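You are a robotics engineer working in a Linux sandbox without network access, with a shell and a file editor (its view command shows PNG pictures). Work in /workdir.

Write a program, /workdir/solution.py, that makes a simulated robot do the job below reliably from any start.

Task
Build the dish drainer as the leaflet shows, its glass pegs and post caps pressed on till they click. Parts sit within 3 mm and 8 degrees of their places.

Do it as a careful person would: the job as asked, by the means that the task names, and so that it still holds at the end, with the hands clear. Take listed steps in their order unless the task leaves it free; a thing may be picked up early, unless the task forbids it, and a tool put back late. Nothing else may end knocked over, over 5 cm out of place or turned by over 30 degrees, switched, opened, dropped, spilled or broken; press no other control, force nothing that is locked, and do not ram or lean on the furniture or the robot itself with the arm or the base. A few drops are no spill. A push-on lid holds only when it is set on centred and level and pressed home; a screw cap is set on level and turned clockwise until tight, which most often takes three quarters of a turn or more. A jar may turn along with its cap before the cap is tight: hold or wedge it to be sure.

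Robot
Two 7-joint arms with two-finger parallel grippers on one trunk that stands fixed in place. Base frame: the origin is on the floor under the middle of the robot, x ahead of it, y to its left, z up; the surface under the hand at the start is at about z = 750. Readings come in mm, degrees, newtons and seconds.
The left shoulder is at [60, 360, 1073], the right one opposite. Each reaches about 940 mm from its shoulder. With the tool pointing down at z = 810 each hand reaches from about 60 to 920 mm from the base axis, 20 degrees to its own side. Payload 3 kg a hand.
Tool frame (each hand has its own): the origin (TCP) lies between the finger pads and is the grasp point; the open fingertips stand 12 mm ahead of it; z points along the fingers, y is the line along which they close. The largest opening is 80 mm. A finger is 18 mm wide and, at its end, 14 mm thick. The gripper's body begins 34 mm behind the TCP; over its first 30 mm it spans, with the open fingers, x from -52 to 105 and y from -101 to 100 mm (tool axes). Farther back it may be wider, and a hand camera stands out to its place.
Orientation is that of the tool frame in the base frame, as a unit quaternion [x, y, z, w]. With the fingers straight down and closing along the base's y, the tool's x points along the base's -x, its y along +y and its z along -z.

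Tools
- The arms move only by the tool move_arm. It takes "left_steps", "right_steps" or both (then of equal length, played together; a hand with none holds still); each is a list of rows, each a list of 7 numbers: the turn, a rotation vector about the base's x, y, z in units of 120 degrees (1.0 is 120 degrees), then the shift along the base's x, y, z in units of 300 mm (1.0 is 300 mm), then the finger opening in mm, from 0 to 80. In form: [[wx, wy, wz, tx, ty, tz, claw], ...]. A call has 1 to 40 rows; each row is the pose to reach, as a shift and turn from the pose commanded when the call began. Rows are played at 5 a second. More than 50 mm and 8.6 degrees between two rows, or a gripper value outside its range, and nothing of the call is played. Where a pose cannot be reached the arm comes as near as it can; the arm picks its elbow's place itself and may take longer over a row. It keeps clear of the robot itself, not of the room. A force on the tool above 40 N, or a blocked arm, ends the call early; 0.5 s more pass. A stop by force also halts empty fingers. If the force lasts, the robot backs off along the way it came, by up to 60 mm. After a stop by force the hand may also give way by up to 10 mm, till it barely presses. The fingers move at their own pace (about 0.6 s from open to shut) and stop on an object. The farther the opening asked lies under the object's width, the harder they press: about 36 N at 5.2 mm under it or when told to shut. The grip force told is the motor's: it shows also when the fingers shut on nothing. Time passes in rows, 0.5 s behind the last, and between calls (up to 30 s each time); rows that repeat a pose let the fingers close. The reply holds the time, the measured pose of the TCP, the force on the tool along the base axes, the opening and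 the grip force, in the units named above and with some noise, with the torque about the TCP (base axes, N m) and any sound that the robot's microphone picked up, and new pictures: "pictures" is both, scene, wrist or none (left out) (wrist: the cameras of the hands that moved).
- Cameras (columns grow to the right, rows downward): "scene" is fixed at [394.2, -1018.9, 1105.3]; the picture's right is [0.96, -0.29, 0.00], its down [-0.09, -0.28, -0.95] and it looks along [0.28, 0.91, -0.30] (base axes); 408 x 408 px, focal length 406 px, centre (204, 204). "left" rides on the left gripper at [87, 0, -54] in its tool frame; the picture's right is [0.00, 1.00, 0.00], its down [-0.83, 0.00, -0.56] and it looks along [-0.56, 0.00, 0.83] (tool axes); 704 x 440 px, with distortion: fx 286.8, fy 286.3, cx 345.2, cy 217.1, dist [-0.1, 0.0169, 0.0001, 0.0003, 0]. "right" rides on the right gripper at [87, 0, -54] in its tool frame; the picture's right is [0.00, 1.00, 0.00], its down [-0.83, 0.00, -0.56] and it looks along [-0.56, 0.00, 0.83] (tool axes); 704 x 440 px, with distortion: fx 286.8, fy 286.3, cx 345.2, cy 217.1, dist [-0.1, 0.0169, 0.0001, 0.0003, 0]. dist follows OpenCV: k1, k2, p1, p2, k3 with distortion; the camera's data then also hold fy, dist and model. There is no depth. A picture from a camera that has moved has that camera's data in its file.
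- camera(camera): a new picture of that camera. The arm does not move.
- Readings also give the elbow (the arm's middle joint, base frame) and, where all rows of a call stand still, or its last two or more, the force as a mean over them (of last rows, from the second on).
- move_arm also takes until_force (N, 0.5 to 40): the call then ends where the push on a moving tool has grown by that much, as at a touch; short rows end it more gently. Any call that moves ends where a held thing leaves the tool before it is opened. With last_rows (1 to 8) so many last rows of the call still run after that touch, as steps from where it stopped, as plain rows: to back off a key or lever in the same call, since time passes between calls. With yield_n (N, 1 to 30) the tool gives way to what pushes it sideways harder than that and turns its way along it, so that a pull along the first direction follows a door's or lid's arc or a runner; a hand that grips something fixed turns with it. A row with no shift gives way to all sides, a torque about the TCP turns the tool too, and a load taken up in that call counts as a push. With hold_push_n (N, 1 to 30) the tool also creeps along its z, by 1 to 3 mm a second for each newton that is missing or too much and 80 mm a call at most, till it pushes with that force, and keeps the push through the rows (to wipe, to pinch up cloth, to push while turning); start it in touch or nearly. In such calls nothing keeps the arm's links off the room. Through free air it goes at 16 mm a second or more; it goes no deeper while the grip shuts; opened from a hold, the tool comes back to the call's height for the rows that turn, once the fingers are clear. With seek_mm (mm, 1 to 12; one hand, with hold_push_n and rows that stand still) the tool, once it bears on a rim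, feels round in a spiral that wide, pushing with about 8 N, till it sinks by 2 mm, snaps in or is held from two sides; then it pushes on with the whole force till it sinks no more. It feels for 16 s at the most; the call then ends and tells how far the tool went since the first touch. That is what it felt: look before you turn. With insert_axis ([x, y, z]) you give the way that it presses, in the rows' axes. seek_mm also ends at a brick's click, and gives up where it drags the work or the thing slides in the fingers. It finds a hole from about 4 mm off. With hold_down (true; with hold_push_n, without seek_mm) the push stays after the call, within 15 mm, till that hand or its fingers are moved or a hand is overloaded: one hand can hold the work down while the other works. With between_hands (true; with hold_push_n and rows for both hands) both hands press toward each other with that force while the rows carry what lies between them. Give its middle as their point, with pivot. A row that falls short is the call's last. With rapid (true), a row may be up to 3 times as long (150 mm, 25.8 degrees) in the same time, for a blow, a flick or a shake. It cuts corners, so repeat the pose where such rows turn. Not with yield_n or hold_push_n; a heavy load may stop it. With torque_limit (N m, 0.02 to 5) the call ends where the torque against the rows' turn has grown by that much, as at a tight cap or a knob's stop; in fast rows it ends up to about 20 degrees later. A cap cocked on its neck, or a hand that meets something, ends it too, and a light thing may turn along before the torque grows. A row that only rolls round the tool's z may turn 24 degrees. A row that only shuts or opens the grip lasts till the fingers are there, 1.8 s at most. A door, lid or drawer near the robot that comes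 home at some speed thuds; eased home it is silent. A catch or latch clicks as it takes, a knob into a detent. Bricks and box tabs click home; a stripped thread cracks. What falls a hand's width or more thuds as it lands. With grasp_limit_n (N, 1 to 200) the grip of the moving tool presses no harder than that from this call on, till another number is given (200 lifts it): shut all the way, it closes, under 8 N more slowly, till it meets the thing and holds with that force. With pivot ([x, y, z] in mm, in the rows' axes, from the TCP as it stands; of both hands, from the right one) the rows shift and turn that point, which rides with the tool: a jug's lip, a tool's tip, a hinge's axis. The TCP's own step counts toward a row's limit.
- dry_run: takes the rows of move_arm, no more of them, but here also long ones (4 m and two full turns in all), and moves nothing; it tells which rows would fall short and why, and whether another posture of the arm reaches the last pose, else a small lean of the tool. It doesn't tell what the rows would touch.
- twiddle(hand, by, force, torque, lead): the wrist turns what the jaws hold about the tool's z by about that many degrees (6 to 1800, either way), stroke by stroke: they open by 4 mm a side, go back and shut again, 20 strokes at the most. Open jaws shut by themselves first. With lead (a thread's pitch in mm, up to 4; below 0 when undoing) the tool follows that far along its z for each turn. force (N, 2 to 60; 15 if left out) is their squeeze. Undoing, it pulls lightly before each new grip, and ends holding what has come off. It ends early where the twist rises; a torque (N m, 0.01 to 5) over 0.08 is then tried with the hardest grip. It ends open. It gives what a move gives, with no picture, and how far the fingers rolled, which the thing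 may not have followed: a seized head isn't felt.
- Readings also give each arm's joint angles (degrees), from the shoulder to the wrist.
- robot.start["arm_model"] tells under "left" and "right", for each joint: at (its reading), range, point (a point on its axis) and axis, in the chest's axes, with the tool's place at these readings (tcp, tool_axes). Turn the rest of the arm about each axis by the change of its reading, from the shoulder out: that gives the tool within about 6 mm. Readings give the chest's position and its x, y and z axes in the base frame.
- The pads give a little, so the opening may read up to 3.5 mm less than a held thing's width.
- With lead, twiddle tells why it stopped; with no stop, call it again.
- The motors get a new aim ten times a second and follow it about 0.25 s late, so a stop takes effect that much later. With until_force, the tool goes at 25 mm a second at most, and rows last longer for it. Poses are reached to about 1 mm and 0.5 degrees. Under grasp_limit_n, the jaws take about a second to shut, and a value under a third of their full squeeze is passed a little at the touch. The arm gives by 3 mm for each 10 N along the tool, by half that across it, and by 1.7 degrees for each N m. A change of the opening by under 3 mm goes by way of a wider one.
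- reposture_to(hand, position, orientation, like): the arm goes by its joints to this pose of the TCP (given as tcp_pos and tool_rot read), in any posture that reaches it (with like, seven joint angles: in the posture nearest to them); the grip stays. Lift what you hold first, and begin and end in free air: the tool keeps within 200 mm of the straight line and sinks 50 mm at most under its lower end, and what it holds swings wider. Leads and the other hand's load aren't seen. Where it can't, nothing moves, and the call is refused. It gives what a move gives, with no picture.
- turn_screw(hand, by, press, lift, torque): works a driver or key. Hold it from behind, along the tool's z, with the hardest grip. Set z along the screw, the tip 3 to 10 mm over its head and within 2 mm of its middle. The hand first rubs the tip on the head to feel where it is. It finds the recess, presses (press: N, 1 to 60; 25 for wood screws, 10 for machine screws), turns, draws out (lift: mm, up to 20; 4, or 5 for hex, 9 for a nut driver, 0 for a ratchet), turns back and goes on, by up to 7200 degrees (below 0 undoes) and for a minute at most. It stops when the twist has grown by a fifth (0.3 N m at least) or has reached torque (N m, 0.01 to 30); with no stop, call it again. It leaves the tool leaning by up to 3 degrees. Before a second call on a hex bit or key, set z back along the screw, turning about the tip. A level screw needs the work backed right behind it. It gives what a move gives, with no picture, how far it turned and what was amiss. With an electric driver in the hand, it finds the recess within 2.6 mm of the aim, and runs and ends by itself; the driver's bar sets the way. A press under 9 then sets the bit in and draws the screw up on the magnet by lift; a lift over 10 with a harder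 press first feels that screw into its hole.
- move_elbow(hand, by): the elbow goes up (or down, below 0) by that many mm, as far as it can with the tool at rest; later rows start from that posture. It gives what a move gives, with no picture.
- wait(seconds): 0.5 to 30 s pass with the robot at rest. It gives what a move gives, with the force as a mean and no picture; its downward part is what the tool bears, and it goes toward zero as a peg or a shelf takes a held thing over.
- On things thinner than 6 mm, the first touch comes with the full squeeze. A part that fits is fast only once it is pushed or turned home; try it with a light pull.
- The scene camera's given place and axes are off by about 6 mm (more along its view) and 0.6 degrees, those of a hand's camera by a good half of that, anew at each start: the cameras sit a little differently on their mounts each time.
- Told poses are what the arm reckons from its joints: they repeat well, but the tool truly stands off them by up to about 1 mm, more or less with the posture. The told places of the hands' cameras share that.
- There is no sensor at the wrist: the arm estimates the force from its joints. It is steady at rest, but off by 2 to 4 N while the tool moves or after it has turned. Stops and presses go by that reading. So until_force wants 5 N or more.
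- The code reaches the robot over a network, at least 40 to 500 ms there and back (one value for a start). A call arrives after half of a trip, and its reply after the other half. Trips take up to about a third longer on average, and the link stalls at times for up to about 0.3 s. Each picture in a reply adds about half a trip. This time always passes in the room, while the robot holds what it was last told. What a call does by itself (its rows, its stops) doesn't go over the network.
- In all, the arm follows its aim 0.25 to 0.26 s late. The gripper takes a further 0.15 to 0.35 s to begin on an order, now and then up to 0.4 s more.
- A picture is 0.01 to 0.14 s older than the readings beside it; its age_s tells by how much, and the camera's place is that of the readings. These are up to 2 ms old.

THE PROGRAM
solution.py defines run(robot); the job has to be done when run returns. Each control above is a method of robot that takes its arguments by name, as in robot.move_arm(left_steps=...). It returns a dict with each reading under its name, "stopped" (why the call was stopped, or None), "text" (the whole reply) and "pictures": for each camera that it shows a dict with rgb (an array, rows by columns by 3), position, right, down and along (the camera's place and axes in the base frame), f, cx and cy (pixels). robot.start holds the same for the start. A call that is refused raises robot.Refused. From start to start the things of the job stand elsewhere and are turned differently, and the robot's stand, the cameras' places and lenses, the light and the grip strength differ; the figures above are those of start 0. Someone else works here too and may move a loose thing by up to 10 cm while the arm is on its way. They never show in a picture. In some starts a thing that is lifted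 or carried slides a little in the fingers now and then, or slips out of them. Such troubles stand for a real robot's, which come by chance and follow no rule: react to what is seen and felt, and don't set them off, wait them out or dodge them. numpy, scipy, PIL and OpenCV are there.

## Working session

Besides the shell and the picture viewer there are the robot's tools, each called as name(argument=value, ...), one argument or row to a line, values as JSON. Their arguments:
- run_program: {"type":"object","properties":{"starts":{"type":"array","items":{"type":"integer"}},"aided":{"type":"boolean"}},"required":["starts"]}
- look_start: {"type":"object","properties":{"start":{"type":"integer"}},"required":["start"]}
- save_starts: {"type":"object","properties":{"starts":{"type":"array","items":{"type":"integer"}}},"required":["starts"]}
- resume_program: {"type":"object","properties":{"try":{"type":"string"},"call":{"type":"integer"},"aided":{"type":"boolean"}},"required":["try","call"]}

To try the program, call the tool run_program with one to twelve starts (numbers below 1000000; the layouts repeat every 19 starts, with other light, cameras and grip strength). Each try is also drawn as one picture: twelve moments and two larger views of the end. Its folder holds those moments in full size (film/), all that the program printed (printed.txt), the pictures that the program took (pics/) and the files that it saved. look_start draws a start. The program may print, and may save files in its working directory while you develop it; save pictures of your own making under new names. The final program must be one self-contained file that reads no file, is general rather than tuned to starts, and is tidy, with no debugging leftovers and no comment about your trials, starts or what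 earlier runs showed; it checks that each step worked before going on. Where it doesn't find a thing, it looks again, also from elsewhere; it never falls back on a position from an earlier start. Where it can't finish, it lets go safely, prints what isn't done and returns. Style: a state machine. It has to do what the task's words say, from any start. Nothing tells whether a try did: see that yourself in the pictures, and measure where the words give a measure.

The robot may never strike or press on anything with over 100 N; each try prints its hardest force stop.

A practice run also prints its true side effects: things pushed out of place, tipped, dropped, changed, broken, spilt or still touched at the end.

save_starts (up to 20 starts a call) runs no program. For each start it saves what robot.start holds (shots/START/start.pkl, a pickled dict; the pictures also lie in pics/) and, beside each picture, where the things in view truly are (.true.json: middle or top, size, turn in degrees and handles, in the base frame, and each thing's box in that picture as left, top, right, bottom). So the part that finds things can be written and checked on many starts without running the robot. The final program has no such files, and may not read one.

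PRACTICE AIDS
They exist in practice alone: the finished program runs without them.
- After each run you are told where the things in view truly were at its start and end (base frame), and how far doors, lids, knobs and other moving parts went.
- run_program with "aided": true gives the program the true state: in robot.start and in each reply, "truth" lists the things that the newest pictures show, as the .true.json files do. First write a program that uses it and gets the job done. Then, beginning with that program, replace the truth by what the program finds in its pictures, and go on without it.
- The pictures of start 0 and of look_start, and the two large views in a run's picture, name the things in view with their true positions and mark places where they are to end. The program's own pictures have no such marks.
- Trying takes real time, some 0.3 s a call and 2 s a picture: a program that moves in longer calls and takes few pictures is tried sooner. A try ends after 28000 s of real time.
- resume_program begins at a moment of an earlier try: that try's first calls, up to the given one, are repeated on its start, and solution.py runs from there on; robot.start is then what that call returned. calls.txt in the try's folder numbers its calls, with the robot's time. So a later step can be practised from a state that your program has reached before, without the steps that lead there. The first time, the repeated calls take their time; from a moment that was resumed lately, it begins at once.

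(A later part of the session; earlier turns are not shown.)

View /workdir/view/m0.png

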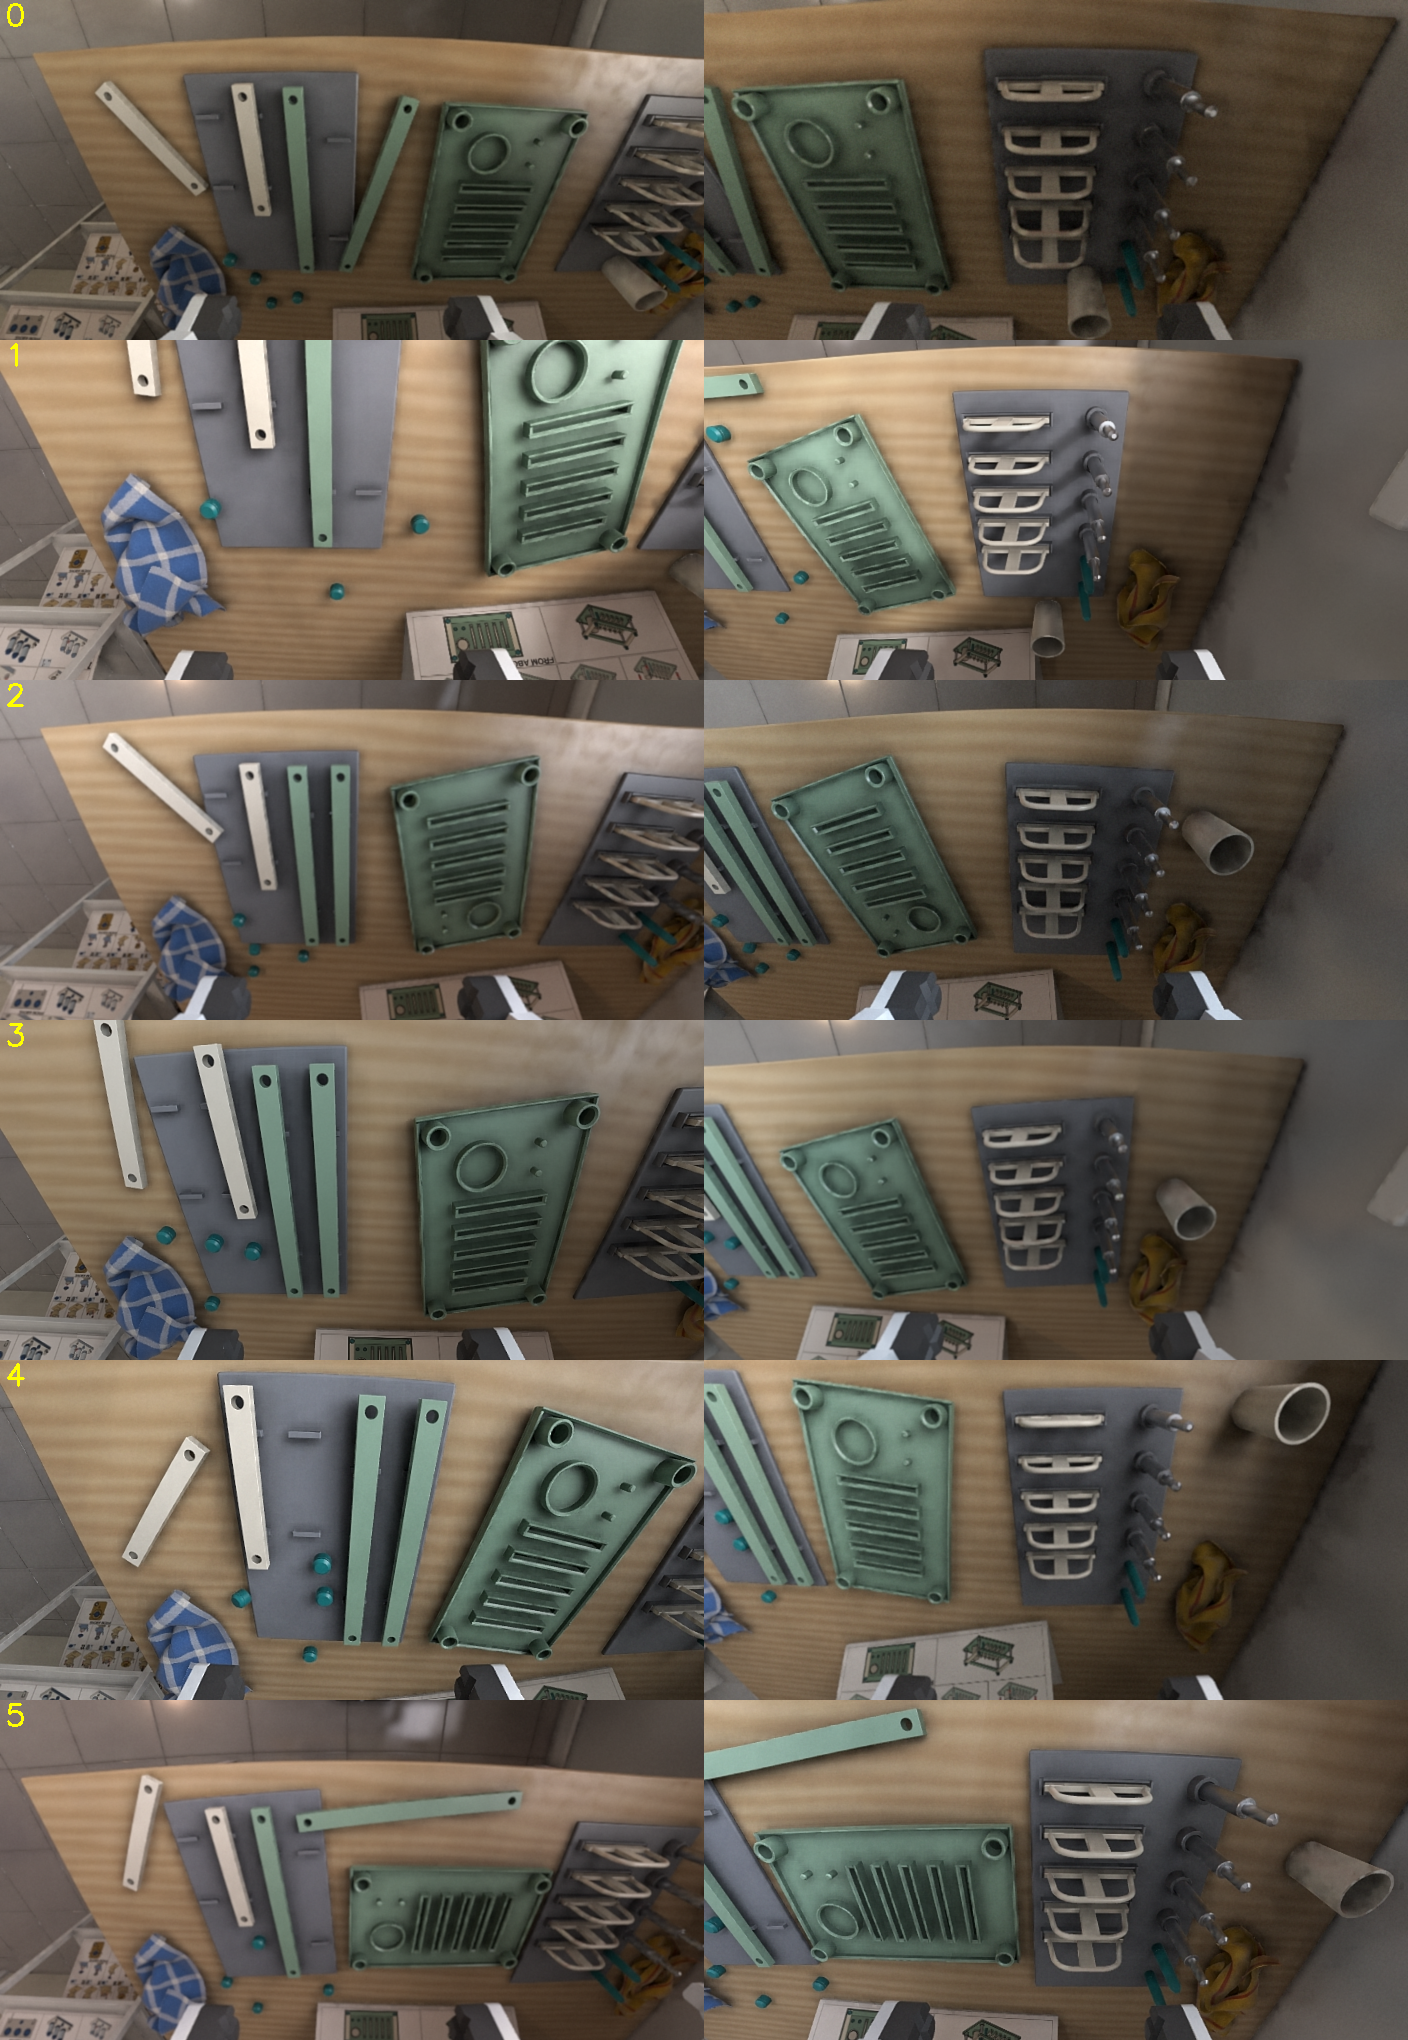

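View /workdir/view/m1.png

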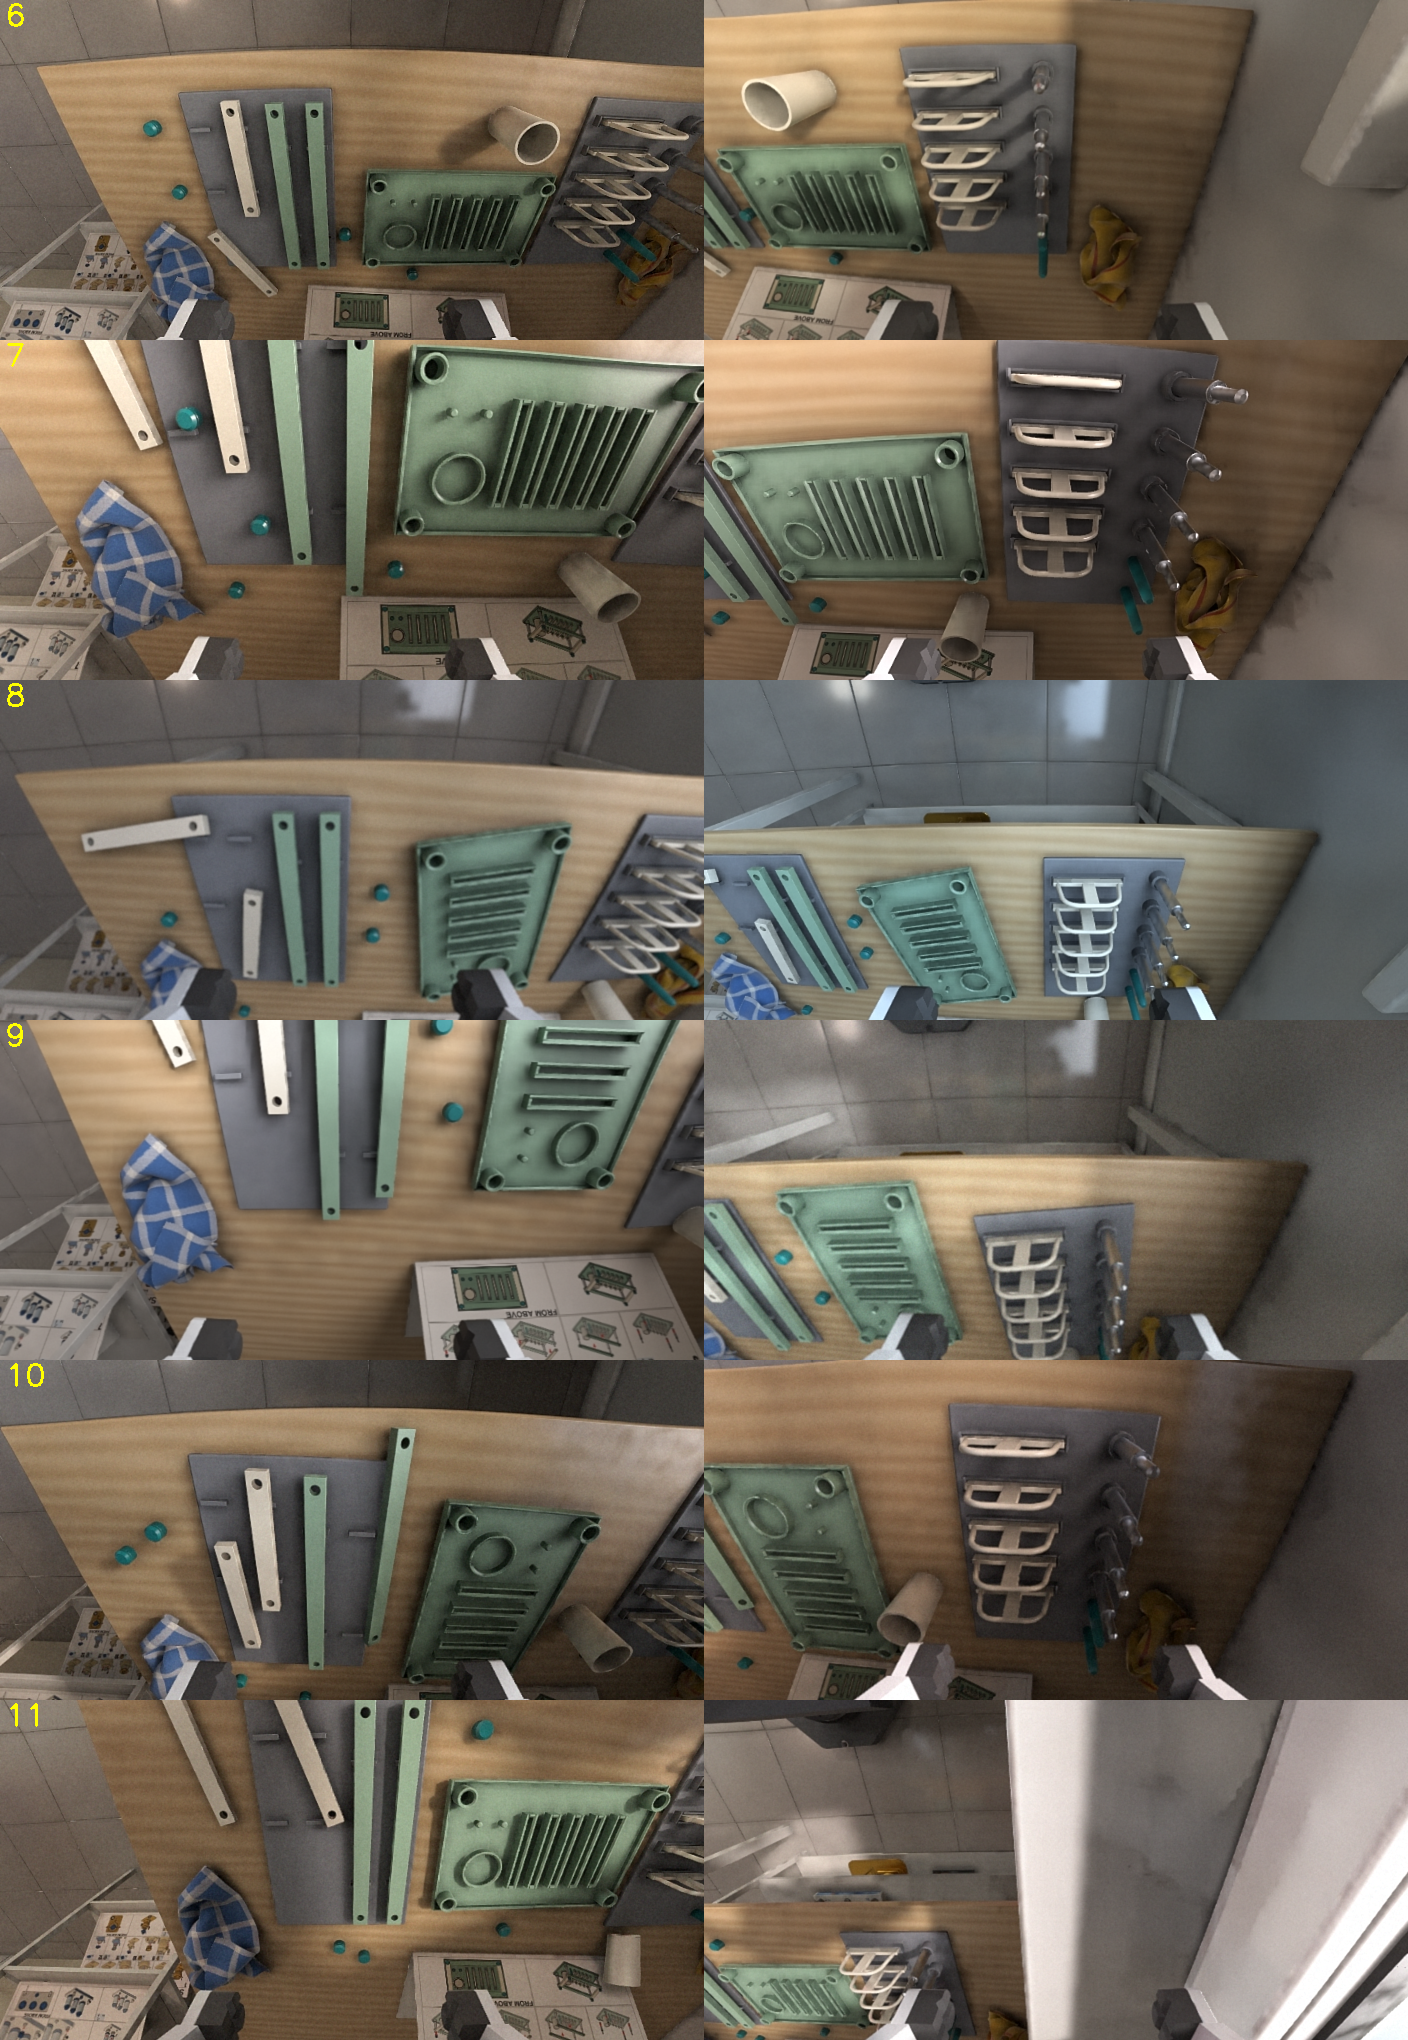

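View /workdir/view/m2.png

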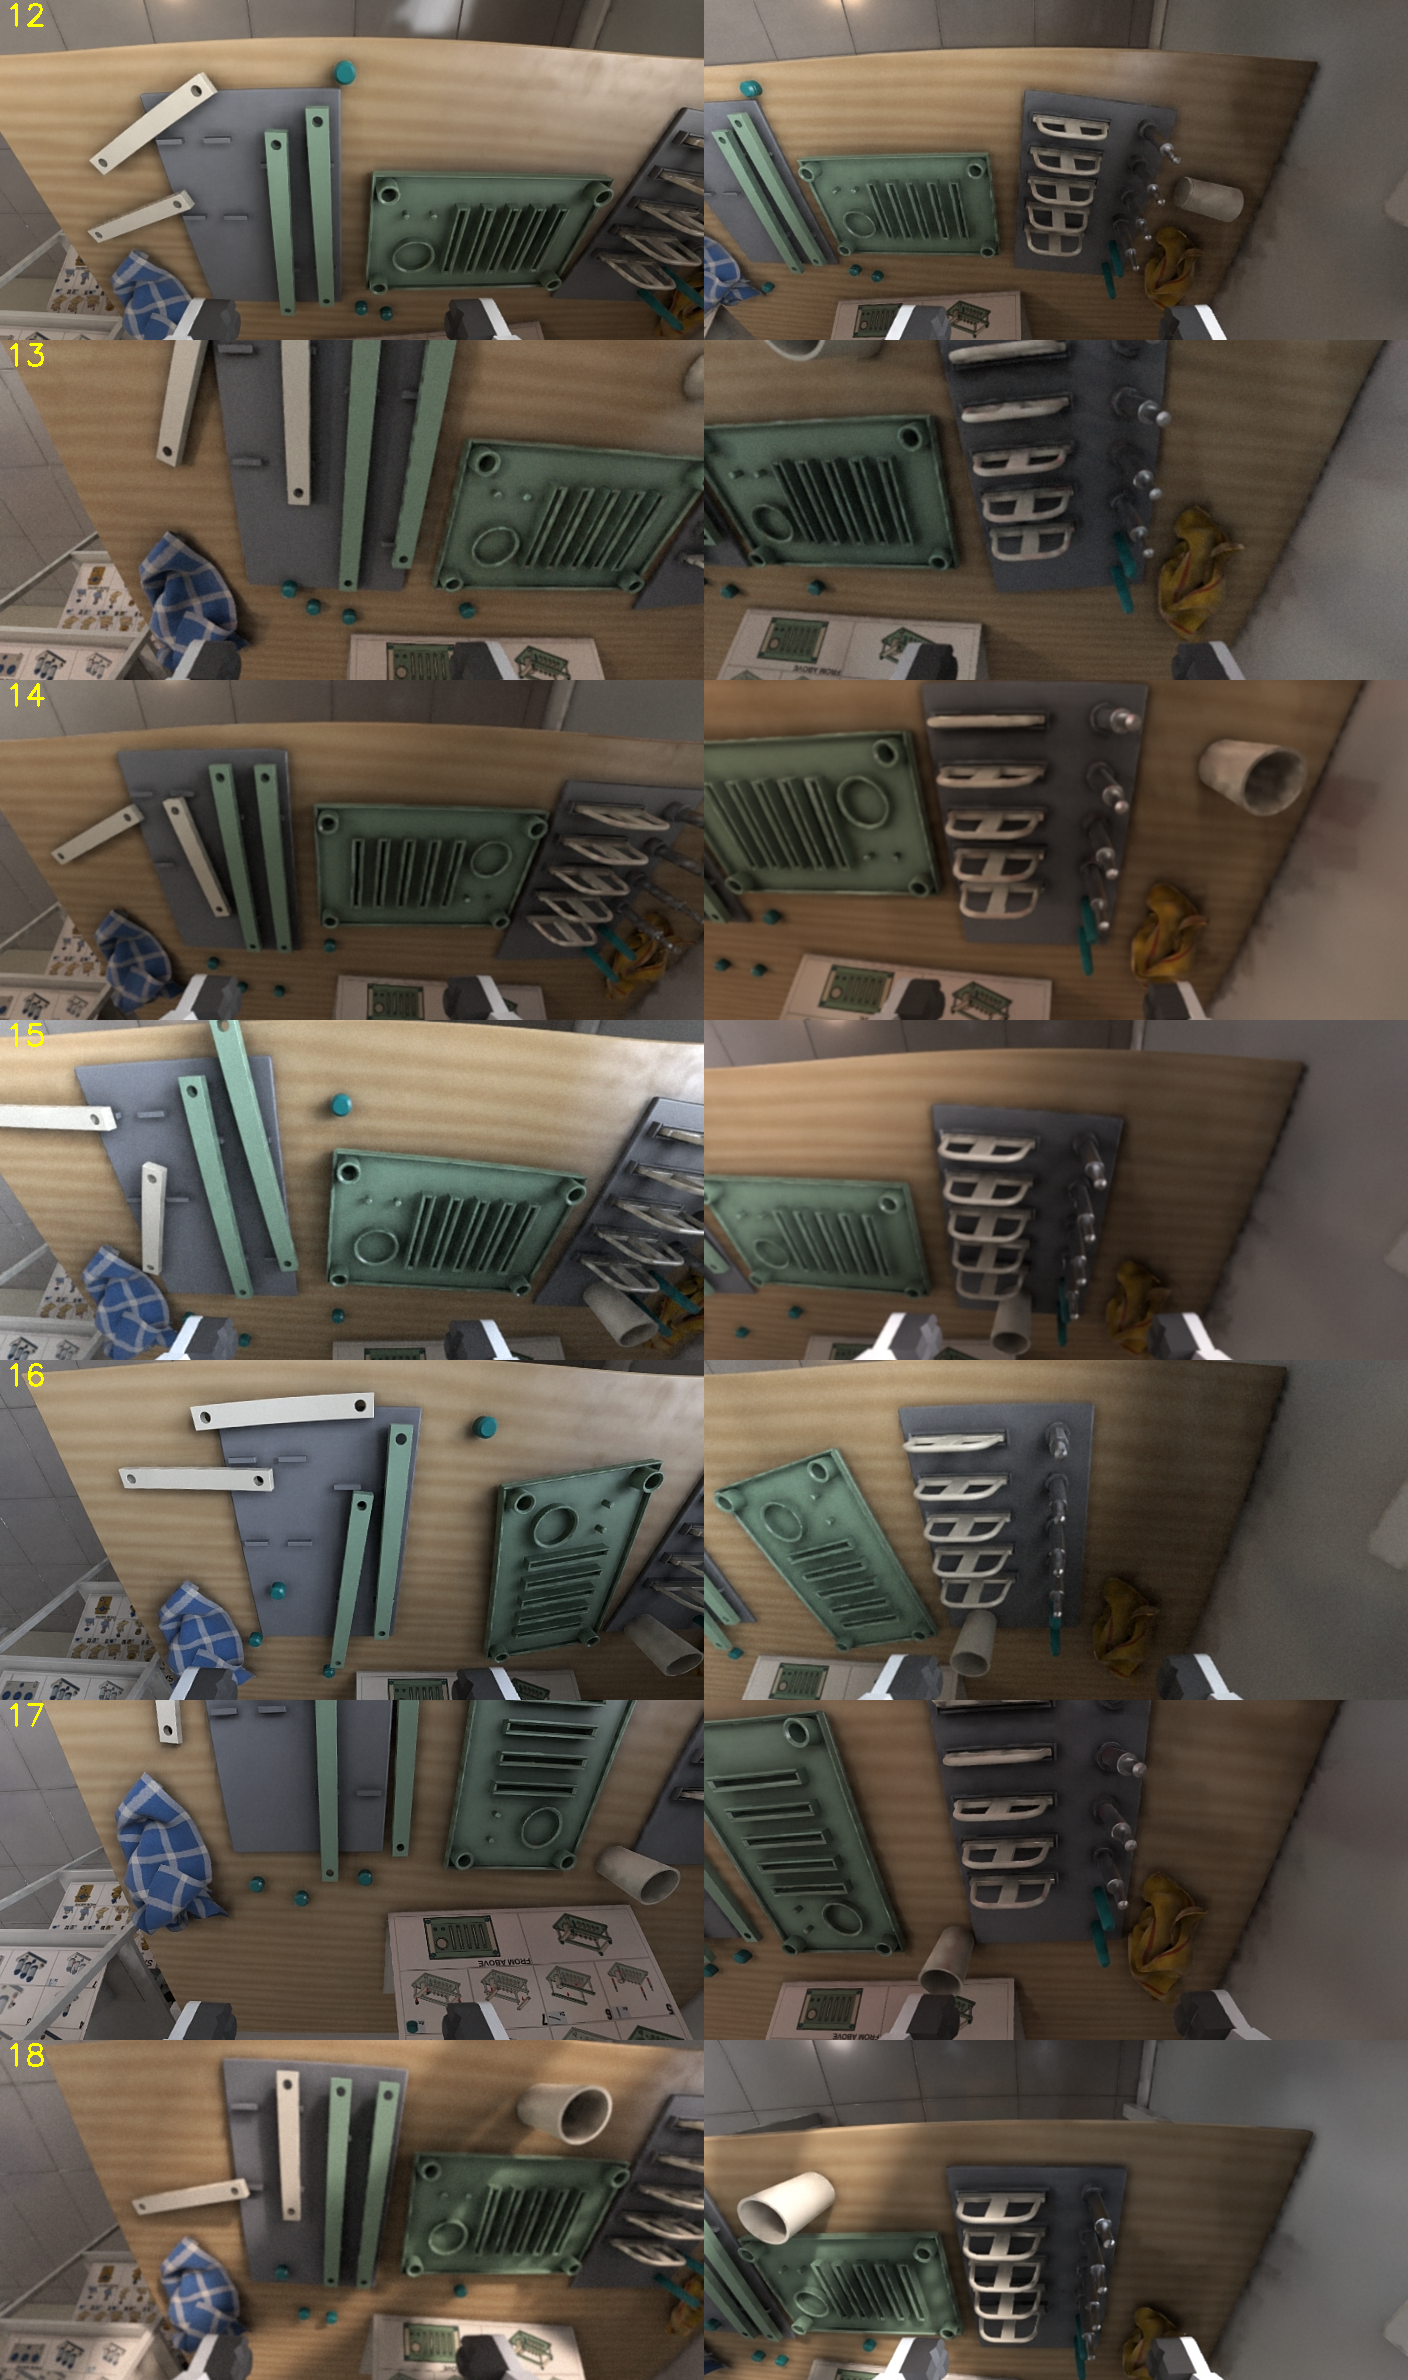

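```bash
cd /workdir; cat > dev/lib0.py <<'E'
import numpy as np, cv2, pickle, time
from scipy.spatial.transform import Rotation as Rot
DOWN=np.diag([-1.,1,-1])
def rz(a): return Rot.from_euler('z',a,degrees=True).as_matrix()
def ry(a): return Rot.from_euler('y',a,degrees=True).as_matrix()
def rx(a): return Rot.from_euler('x',a,degrees=True).as_matrix()
def tool(yaw=0,pitch=0): return rz(yaw)@ry(pitch)@DOWN
class Bot:
    def __init__(s,robot):
        s.r=robot; s.last=robot.start; s.claw={'left':80,'right':80}; s.shots=[]
    def pose(s,h):
        return np.array(s.last[h+'_tcp_pos'],float),Rot.from_quat(s.last[h+'_tool_rot']).as_matrix()
    def rows(s,h,p,R,claw=None,step=45,hold=0):
        p0,R0=s.pose(h)
        if claw is not None: s.claw[h]=claw
        d=np.array(p)-p0; w=Rot.from_matrix(R@R0.T).as_rotvec(degrees=True)
        n=int(max(1,np.ceil(np.linalg.norm(d)/step),np.ceil(np.linalg.norm(w)/8)))
        r=[[*(w*k/n/120),*(d*k/n/300),s.claw[h]] for k in range(1,n+1)]
        return [[float(v) for v in x] for x in r+r[-1:]*hold]
    def go(s,h,p,R=None,claw=None,step=45,hold=0,**kw):
        if R is None: R=s.pose(h)[1]
        s.last=s.r.move_arm(**{h+'_steps':s.rows(h,p,R,claw,step,hold)},**kw)
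        p1,R1=s.pose(h); L=s.last
        print(h,'go',np.round(p,1),'err',np.round(p1-p,1),round(Rot.from_matrix(R@R1.T).magnitude()*57.3,2),'t',L['clock'],'F',L[h+'_force'],'w',L[h+'_gripper_width'],L[h+'_gripper_force'],'q',L[h+'_joint angles'],L['stopped'],[(k,v) for k,v in L.items() if k not in s.r.start])
        return L
    def snap(s,h,tag=''):
        o=s.r.camera(camera=h)
        s.shots.append(dict(tag=tag,hand=h,pic=o['pictures'][h],truth=o.get('truth'),pose=s.pose(h) if h!='scene' else None))
        cv2.imwrite('s%02d_%s.png'%(len(s.shots)-1,tag),o['pictures'][h]['rgb'][::-1,::-1,::-1])
        pickle.dump(s.shots,open('shots.pkl','wb'))
        return o
    def look(s,h,target,dist,yaw,elev,tag=''):
        R=tool(yaw,elev-56)
        along=R@np.array([-.56,0,.828]); cam=np.array(target)-along*dist
        s.go(h,cam-R@np.array([87,0,-54.]),R,hold=1)
        return s.snap(h,tag)
E
cat dev/lib0.py - > solution.py <<'E'
def run(robot):
    b=Bot(robot)
    print(robot.start.get('truth'))
    o=b.look('right',[920,30,860],260,0,35,'leaf')
    print({k:v for k,v in o.items() if k!='pictures'})
    b.look('right',[920,-40,900],190,0,25,'leaf')
    b.look('right',[920,90,900],190,0,25,'leaf')
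    b.look('right',[890,90,810],190,0,35,'leaf')
    b.look('right',[890,-40,810],190,0,35,'leaf')
    b.look('right',[669,-49,766],260,0,85,'base')
    b.look('right',[600,-49,766],190,0,80,'base')
    b.look('right',[740,-49,766],190,0,80,'base')
    b.look('right',[600,-49,766],190,0,50,'base')
    b.go('right',[650,-200,950],tool())
    b.look('right',[840,-400,760],190,0,60,'caps')
    b.look('right',[840,-400,760],170,0,45,'caps')
    b.look('right',[620,-350,760],260,0,80,'rails')
    b.go('right',[500,-350,1000],tool())
    b.look('left',[620,250,800],260,0,80,'tray')
    b.look('left',[527,250,810],220,0,45,'tray')
    b.go('left',[600,250,1000],tool())
    b.look('left',[750,303,810],230,80,55,'pegs')
    b.look('left',[600,303,830],220,90,50,'posts')
    b.look('left',[760,303,830],200,90,85,'pegs')
    b.go('left',[600,250,1000],tool())
E
```

```text
(no output)
```

run_program(
  starts=[0],
  aided=true,
)

```text
start 0: the program ran to its end; ended at 47 s after 38 calls; force stops 0; side effects: none; picture: runs/003_start0/film.png
truly, at the start (base frame, mm): drainer base middle [669.0, -49.0, 766.0], turned 179.0 degrees; plate hoop middle [527.0, 197.0, 795.0], turned 0.0 degrees; plate hoop middle [572.0, 197.0, 795.0], turned 0.0 degrees; plate hoop middle [617.0, 197.0, 795.0], turned 0.0 degrees; plate hoop middle [662.0, 197.0, 795.0], turned 0.0 degrees; plate hoop middle [707.0, 197.0, 795.0], turned 0.0 degrees; cutlery cup middle [797.0, 248.0, 802.0], turned -2.0 degrees; corner post middle [525.0, 303.0, 817.0], turned 90.0 degrees; corner post middle [577.0, 303.0, 817.0], turned 90.0 degrees; corner post middle [629.0, 303.0, 817.0], turned 90.0 degrees; corner post middle [681.0, 303.0, 817.0], turned 90.0 degrees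; long rail middle [654.0, -223.0, 761.0], turned 164.0 degrees; short rail middle [585.0, -381.0, 772.0], turned -91.0 degrees; long rail middle [646.0, -323.0, 772.0], turned -1.0 degrees; short rail middle [569.0, -520.0, 756.0], turned 122.0 degrees; glass peg middle [733.0, 303.0, 798.0], turned 90.0 degrees
truly, at the end (base frame, mm): drainer base middle [669.0, -49.0, 766.0], turned 179.0 degrees; plate hoop middle [527.0, 197.0, 795.0], turned 0.0 degrees; plate hoop middle [572.0, 197.0, 795.0], turned 0.0 degrees; plate hoop middle [617.0, 197.0, 795.0], turned 0.0 degrees; plate hoop middle [662.0, 197.0, 795.0], turned 0.0 degrees; plate hoop middle [707.0, 197.0, 795.0], turned 0.0 degrees; cutlery cup middle [797.0, 248.0, 802.0], turned -2.0 degrees; corner post middle [525.0, 303.0, 817.0], turned 90.0 degrees; corner post middle [577.0, 303.0, 817.0], turned 90.0 degrees; corner post middle [629.0, 303.0, 817.0], turned 90.0 degrees; corner post middle [681.0, 303.0, 817.0], turned 90.0 degrees; long rail middle [654.0, -223.0, 761.0], turned 164.0 degrees; short rail middle [585.0, -381.0, 772.0], turned -91.0 degrees; long rail middle [646.0, -323.0, 772.0], turned -1.0 degrees; short rail middle [569.0, -520.0, 756.0], turned 122.0 degrees; glass peg middle [733.0, 303.0, 798.0], turned 90.0 degrees
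  0.4 0. ] 0.34 t 21.7 F [-0.3, -0.5, 0.8] w 80.0 0.0 q [-3.2, 19.8, 19.6, 112.0, -8.2, 49.7, 20.7] None [("right joints allow a turn about the tool's z of", [100.0, -260.0])]
right go [ 827.9 -400.   864.4] err [ 0.3 -0.5 -0.2] 0.57 t 24.1 F [-0.5, -2.6, -0.9] w 80.0 0.2 q [-8.8, 59.5, 10.8, 56.1, -10.7, 69.3, 1.5] None [("right joints allow a turn about the tool's z of", [130.0, -220.0])]
right go [ 815.4 -400.   843.6] err [ 0.  -0.2  0.3] 0.52 t 25.6 F [2.3, -1.8, 2.8] w 80.0 0.0 q [-12.5, 48.5, 11.5, 83.8, -11.8, 38.0, 2.6] None [("right joints allow a turn about the tool's z of", [140.0, -230.0])]
right go [ 632.1 -350.   931.2] err [0.1 0.7 0.4] 0.58 t 27.7 F [0.8, -1.3, 0.1] w 80.0 0.0 q [-12.9, 27.7, 16.0, 99.5, -6.7, 77.5, 5.8] None [("right joints allow a turn about the tool's z of", [120.0, -240.0])]
right go [ 500 -350 1000] err [-0.6 -0.7 -0.2] 0.2 t 29.5 F [0.7, -0.5, -0.1] w 80.0 0.0 q [-15.6, -13.5, 16.8, 144.4, 5.2, 48.7, -2.8] None [("right joints allow a turn about the tool's z of", [160.0, -210.0])]
left go [632.1 250.  971.2] err [ 0.4  0.5 -0.8] 0.12 t 31.2 F [-0.1, -1.3, 0.2] w 80.0 0.3 q [7.5, 26.0, 2.4, 94.8, 3.1, 82.8, 8.9] None [("left joints allow a turn about the tool's z of", [250.0, -120.0])]
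left go [467.  250.  928.9] err [ 0.6 -0.9  0.5] 0.29 t 34.0 F [-0.2, 0.6, 0.4] w 80.0 0.1 q [10.1, -10.4, 5.4, 158.4, -5.2, 21.3, 20.0] None [("left joints allow a turn about the tool's z of", [240.0, -150.0])]
left go [ 600  250 1000] err [-0.2 -0.2 -0.2] 0.38 t 36.5 F [1.0, 0.6, 0.6] w 80.0 0.1 q [9.0, 5.2, 2.6, 123.1, -0.6, 51.9, 12.1] None [("left joints allow a turn about the tool's z of", [220.0, -100.0])]
left go [742.3 259.5 945.7] err [-0.3  0.3 -0.1] 0.11 t 39.5 F [-3.0, -1.8, 1.9] w 80.0 0.2 q [14.8, 32.0, -7.5, 92.1, 3.5, 56.2, 86.7] None [("left joints allow a turn about the tool's z of", [320.0, -40.0])]
left go [600.  253.6 953.7] err [0.  0.1 0. ] 0.23 t 41.4 F [-3.0, -3.3, 1.5] w 80.0 0.2 q [23.2, 9.7, -10.9, 124.8, -5.3, 46.8, 106.1] None [("left joints allow a turn about the tool's z of", [320.0, -10.0])]
left go [760.  335.2 939.7] err [-0.6  0.5  0.5] 0.14 t 43.6 F [-1.8, -3.6, 0.1] w 80.0 0.0 q [-1.9, 36.3, -3.3, 87.0, 34.9, 64.0, 67.6] None [("left joints allow a turn about the tool's z of", [320.0, -50.0])]
left go [ 600  250 1000] err [ 0.6 -0.3 -0.4] 0.54 t 46.8 F [-0.1, -1.1, -0.8] w 80.0 0.1 q [8.4, 5.2, 3.3, 123.2, -1.0, 51.3, 12.1] None [("left joints allow a turn about the tool's z of", [220.0, -100.0])]
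```

```bash
cd /workdir/runs/003_start0; ls . pics film; cut -c1-3000 printed.txt | sed -n 2,3p | cut -c1-2200; head -8 calls.txt | cut -c1-300; cat > /workdir/dev/mont.py <<'E'
import sys,cv2,numpy as np
out,cols,scale=sys.argv[1],int(sys.argv[2]),float(sys.argv[3])
ims=[]
for f in sys.argv[4:]:
    crop=None
    if ':' in f: f,c=f.split(':'); crop=[int(v) for v in c.split(',')]
    im=cv2.imread(f)
    if crop: im=im[crop[1]:crop[3],crop[0]:crop[2]]
    im=cv2.resize(im,None,fx=scale,fy=scale,interpolation=cv2.INTER_CUBIC if scale>1 else cv2.INTER_AREA)
    cv2.putText(im,f.split('/')[-1][:-4],(3,14),0,.5,(0,255,255),1)
    ims.append(im)
H=max(i.shape[0] for i in ims);W=max(i.shape[1] for i in ims)
R=(len(ims)+cols-1)//cols
M=np.zeros((R*H,cols*W,3),np.uint8)
for k,i in enumerate(ims): M[k//cols*H:k//cols*H+i.shape[0],k%cols*W:k%cols*W+i.shape[1]]=i
cv2.imwrite('/workdir/view/'+out+'.png',M)
E
python3 /workdir/dev/mont.py a 1 2 s00*.png s01*.png
```

```text
.:
calls.txt
film
film.png
pics
printed.txt
s00_leaf.png
s01_leaf.png
s02_leaf.png
s03_leaf.png
s04_leaf.png
s05_base.png
s06_base.png
s07_base.png
s08_base.png
s09_caps.png
s10_caps.png
s11_rails.png
s12_tray.png
s13_tray.png
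s14_pegs.png
s15_posts.png
s16_pegs.png
shots.pkl
solution.py

film:
00_0s.png
01_6s.png
02_13s.png
03_13s.png
04_20s.png
05_26s.png
06_31s.png
07_36s.png
08_42s.png
09_42s.png
10_47s.png
11_47s.png

pics:
000_left.json
000_left.png
000_right.json
000_right.png
000_scene.json
000_scene.png
002_right.json
002_right.png
004_right.json
004_right.png
007_right.json
007_right.png
009_right.json
009_right.png
011_right.json
011_right.png
014_right.json
014_right.png
016_right.json
016_right.png
018_right.json
018_right.png
021_right.json
021_right.png
024_right.json
024_right.png
027_right.json
027_right.png
029_right.json
029_right.png
033_left.json
033_left.png
035_left.json
035_left.png
039_left.json
039_left.png
041_left.json
041_left.png
044_left.json
044_left.png
right go [807.5  30.  989.6] err [-0.2 -0.5  0.2] 0.28 t 2.9 F [-0.2, 0.4, 0.2] w 80.0 0.0 q [25.9, 54.0, 6.3, 53.4, -18.1, 55.5, 37.0] None [("right joints allow a turn about the tool's z of", [90.0, -250.0])]
{'stopped': None, 'text': 'taken', 'taken': '', 'truth': [{'name': 'drainer base', 'centre': [669.0, -49.0, 766.0], 'size': [300.0, 190.0, 32.0], 'yaw': 179.0, 'tilt': 0, 'foot_top_z': [750.0, 782.0]}, {'name': 'plate hoop', 'centre': [527.0, 197.0, 795.0], 'size': [6.0, 100.0, 74.0], 'yaw': 0.0, 'tilt': 0, 'foot_top_z': [758.0, 832.0]}, {'name': 'plate hoop', 'centre': [572.0, 197.0, 795.0], 'size': [6.0, 100.0, 74.0], 'yaw': 0.0, 'tilt': 0, 'foot_top_z': [758.0, 832.0]}, {'name': 'plate hoop', 'centre': [617.0, 197.0, 795.0], 'size': [6.0, 100.0, 74.0], 'yaw': 0.0, 'tilt': 0, 'foot_top_z': [758.0, 832.0]}, {'name': 'plate hoop', 'centre': [662.0, 197.0, 795.0], 'size': [6.0, 100.0, 74.0], 'yaw': 0.0, 'tilt': 0, 'foot_top_z': [758.0, 832.0]}, {'name': 'plate hoop', 'centre': [707.0, 197.0, 795.0], 'size':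 [6.0, 100.0, 74.0], 'yaw': 0.0, 'tilt': 0, 'foot_top_z': [758.0, 832.0]}, {'name': 'cutlery cup', 'centre': [797.0, 248.0, 802.0], 'size': [55.0, 55.0, 88.0], 'yaw': -2.0, 'tilt': 0, 'foot_top_z': [758.0, 846.0]}, {'name': 'corner post', 'centre': [525.0, 303.0, 817.0], 'size': [16.0, 16.0, 119.0], 'yaw': 90.0, 'tilt': 0, 'foot_top_z': [758.0, 877.0]}, {'name': 'corner post', 'centre': [577.0, 303.0, 817.0], 'size': [16.0, 16.0, 119.0], 'yaw': 90.0, 'tilt': 0, 'foot_top_z': [758.0, 877.0]}, {'name': 'corner post', 'centre': [629.0, 303.0, 817.0], 'size': [16.0, 16.0, 119.0], 'yaw': 90.0, 'tilt': 0, 'foot_top_z': [758.0, 877.0]}, {'name': 'corner post', 'centre': [681.0, 303.0, 817.0], 'size': [16.0, 16.0, 119.0], 'yaw': 90.0, 'tilt': 0, 'foot_top_z': [758.0, 877.0]}, {'name': 'long rail', 'centre': [654.0, -223.0, 761.0], 'size': [290.0, 22.0, 12.0], 'yaw': 164.0, 'tilt': 6, 'foot_top_z': [750.0, 772.0]}, {'name': 'short rail', 'centre': [585.0, -381.0, 772.0], 'size': [22.0, 178.0, 12.0], 'yaw': -91.0, 'tilt': 0, 'foot_top_z': [766.0, 778.0]}, {'name': 'long rail', 'centre': [646.0, -323.0, 772.0], 'size': [290.0, 22.0, 12.0], 'yaw': -1.0, 'tilt': 0, 'foot_top_z': [766.0, 778.0]}, {'name': 'short rail', 'centre': [569.0, -520.0, 756.0], 'size': [22.0, 178.0, 12.0], 'yaw': 122.0, 'tilt': 0, 'foot_top_z': [750.0, 762.0]}, {'name': 'glass peg', 'centre': [733.0,
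1 2.9 s move_arm
2 3.0 s camera
3 4.4 s move_arm
4 4.5 s camera
5 6.2 s move_arm
6 6.4 s camera
7 7.5 s move_arm
8 7.6 s camera
```

View /workdir/view/a.png

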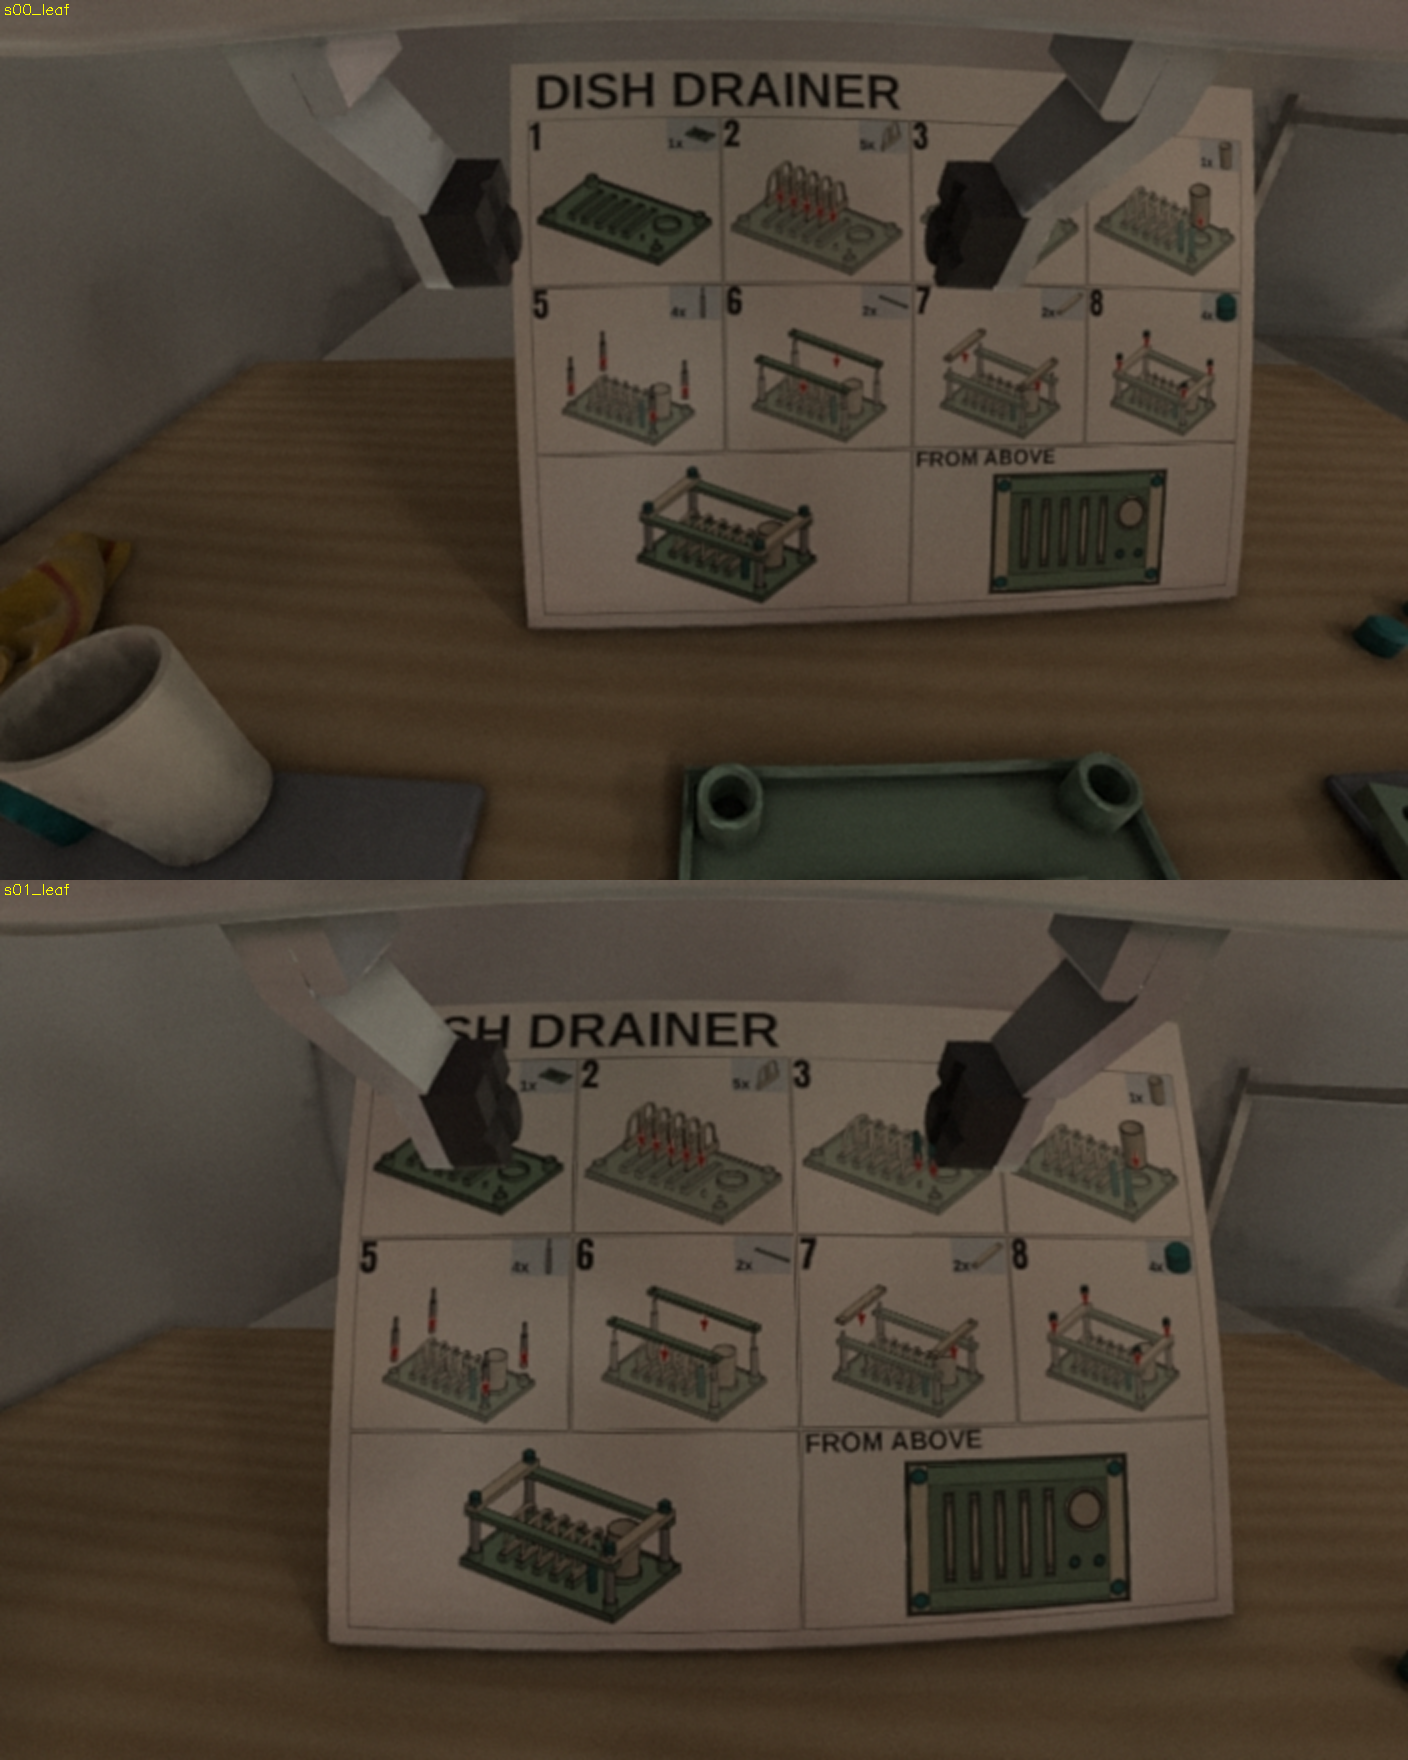

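```bash
cd /workdir/runs/003_start0; sed -i 's/    if crop:/    im=np.clip(im*min(3,235\/np.percentile(im,99.7)),0,255).astype(np.uint8)\n    if crop:/' /workdir/dev/mont.py; python3 /workdir/dev/mont.py a 2 1.4 s05*.png s06*.png s07*.png s08*.png s09* s10*;  python3 /workdir/dev/mont.py b 2 1.4 s1[1-6]*.png; sed -n 3p printed.txt | cut -c2100-3500
```

```text
2.0], 'yaw': 122.0, 'tilt': 0, 'foot_top_z': [750.0, 762.0]}, {'name': 'glass peg', 'centre': [733.0, 303.0, 798.0], 'size': [16.0, 16.0, 80.0], 'yaw': 90.0, 'tilt': 0, 'foot_top_z': [758.0, 838.0]}]}
```

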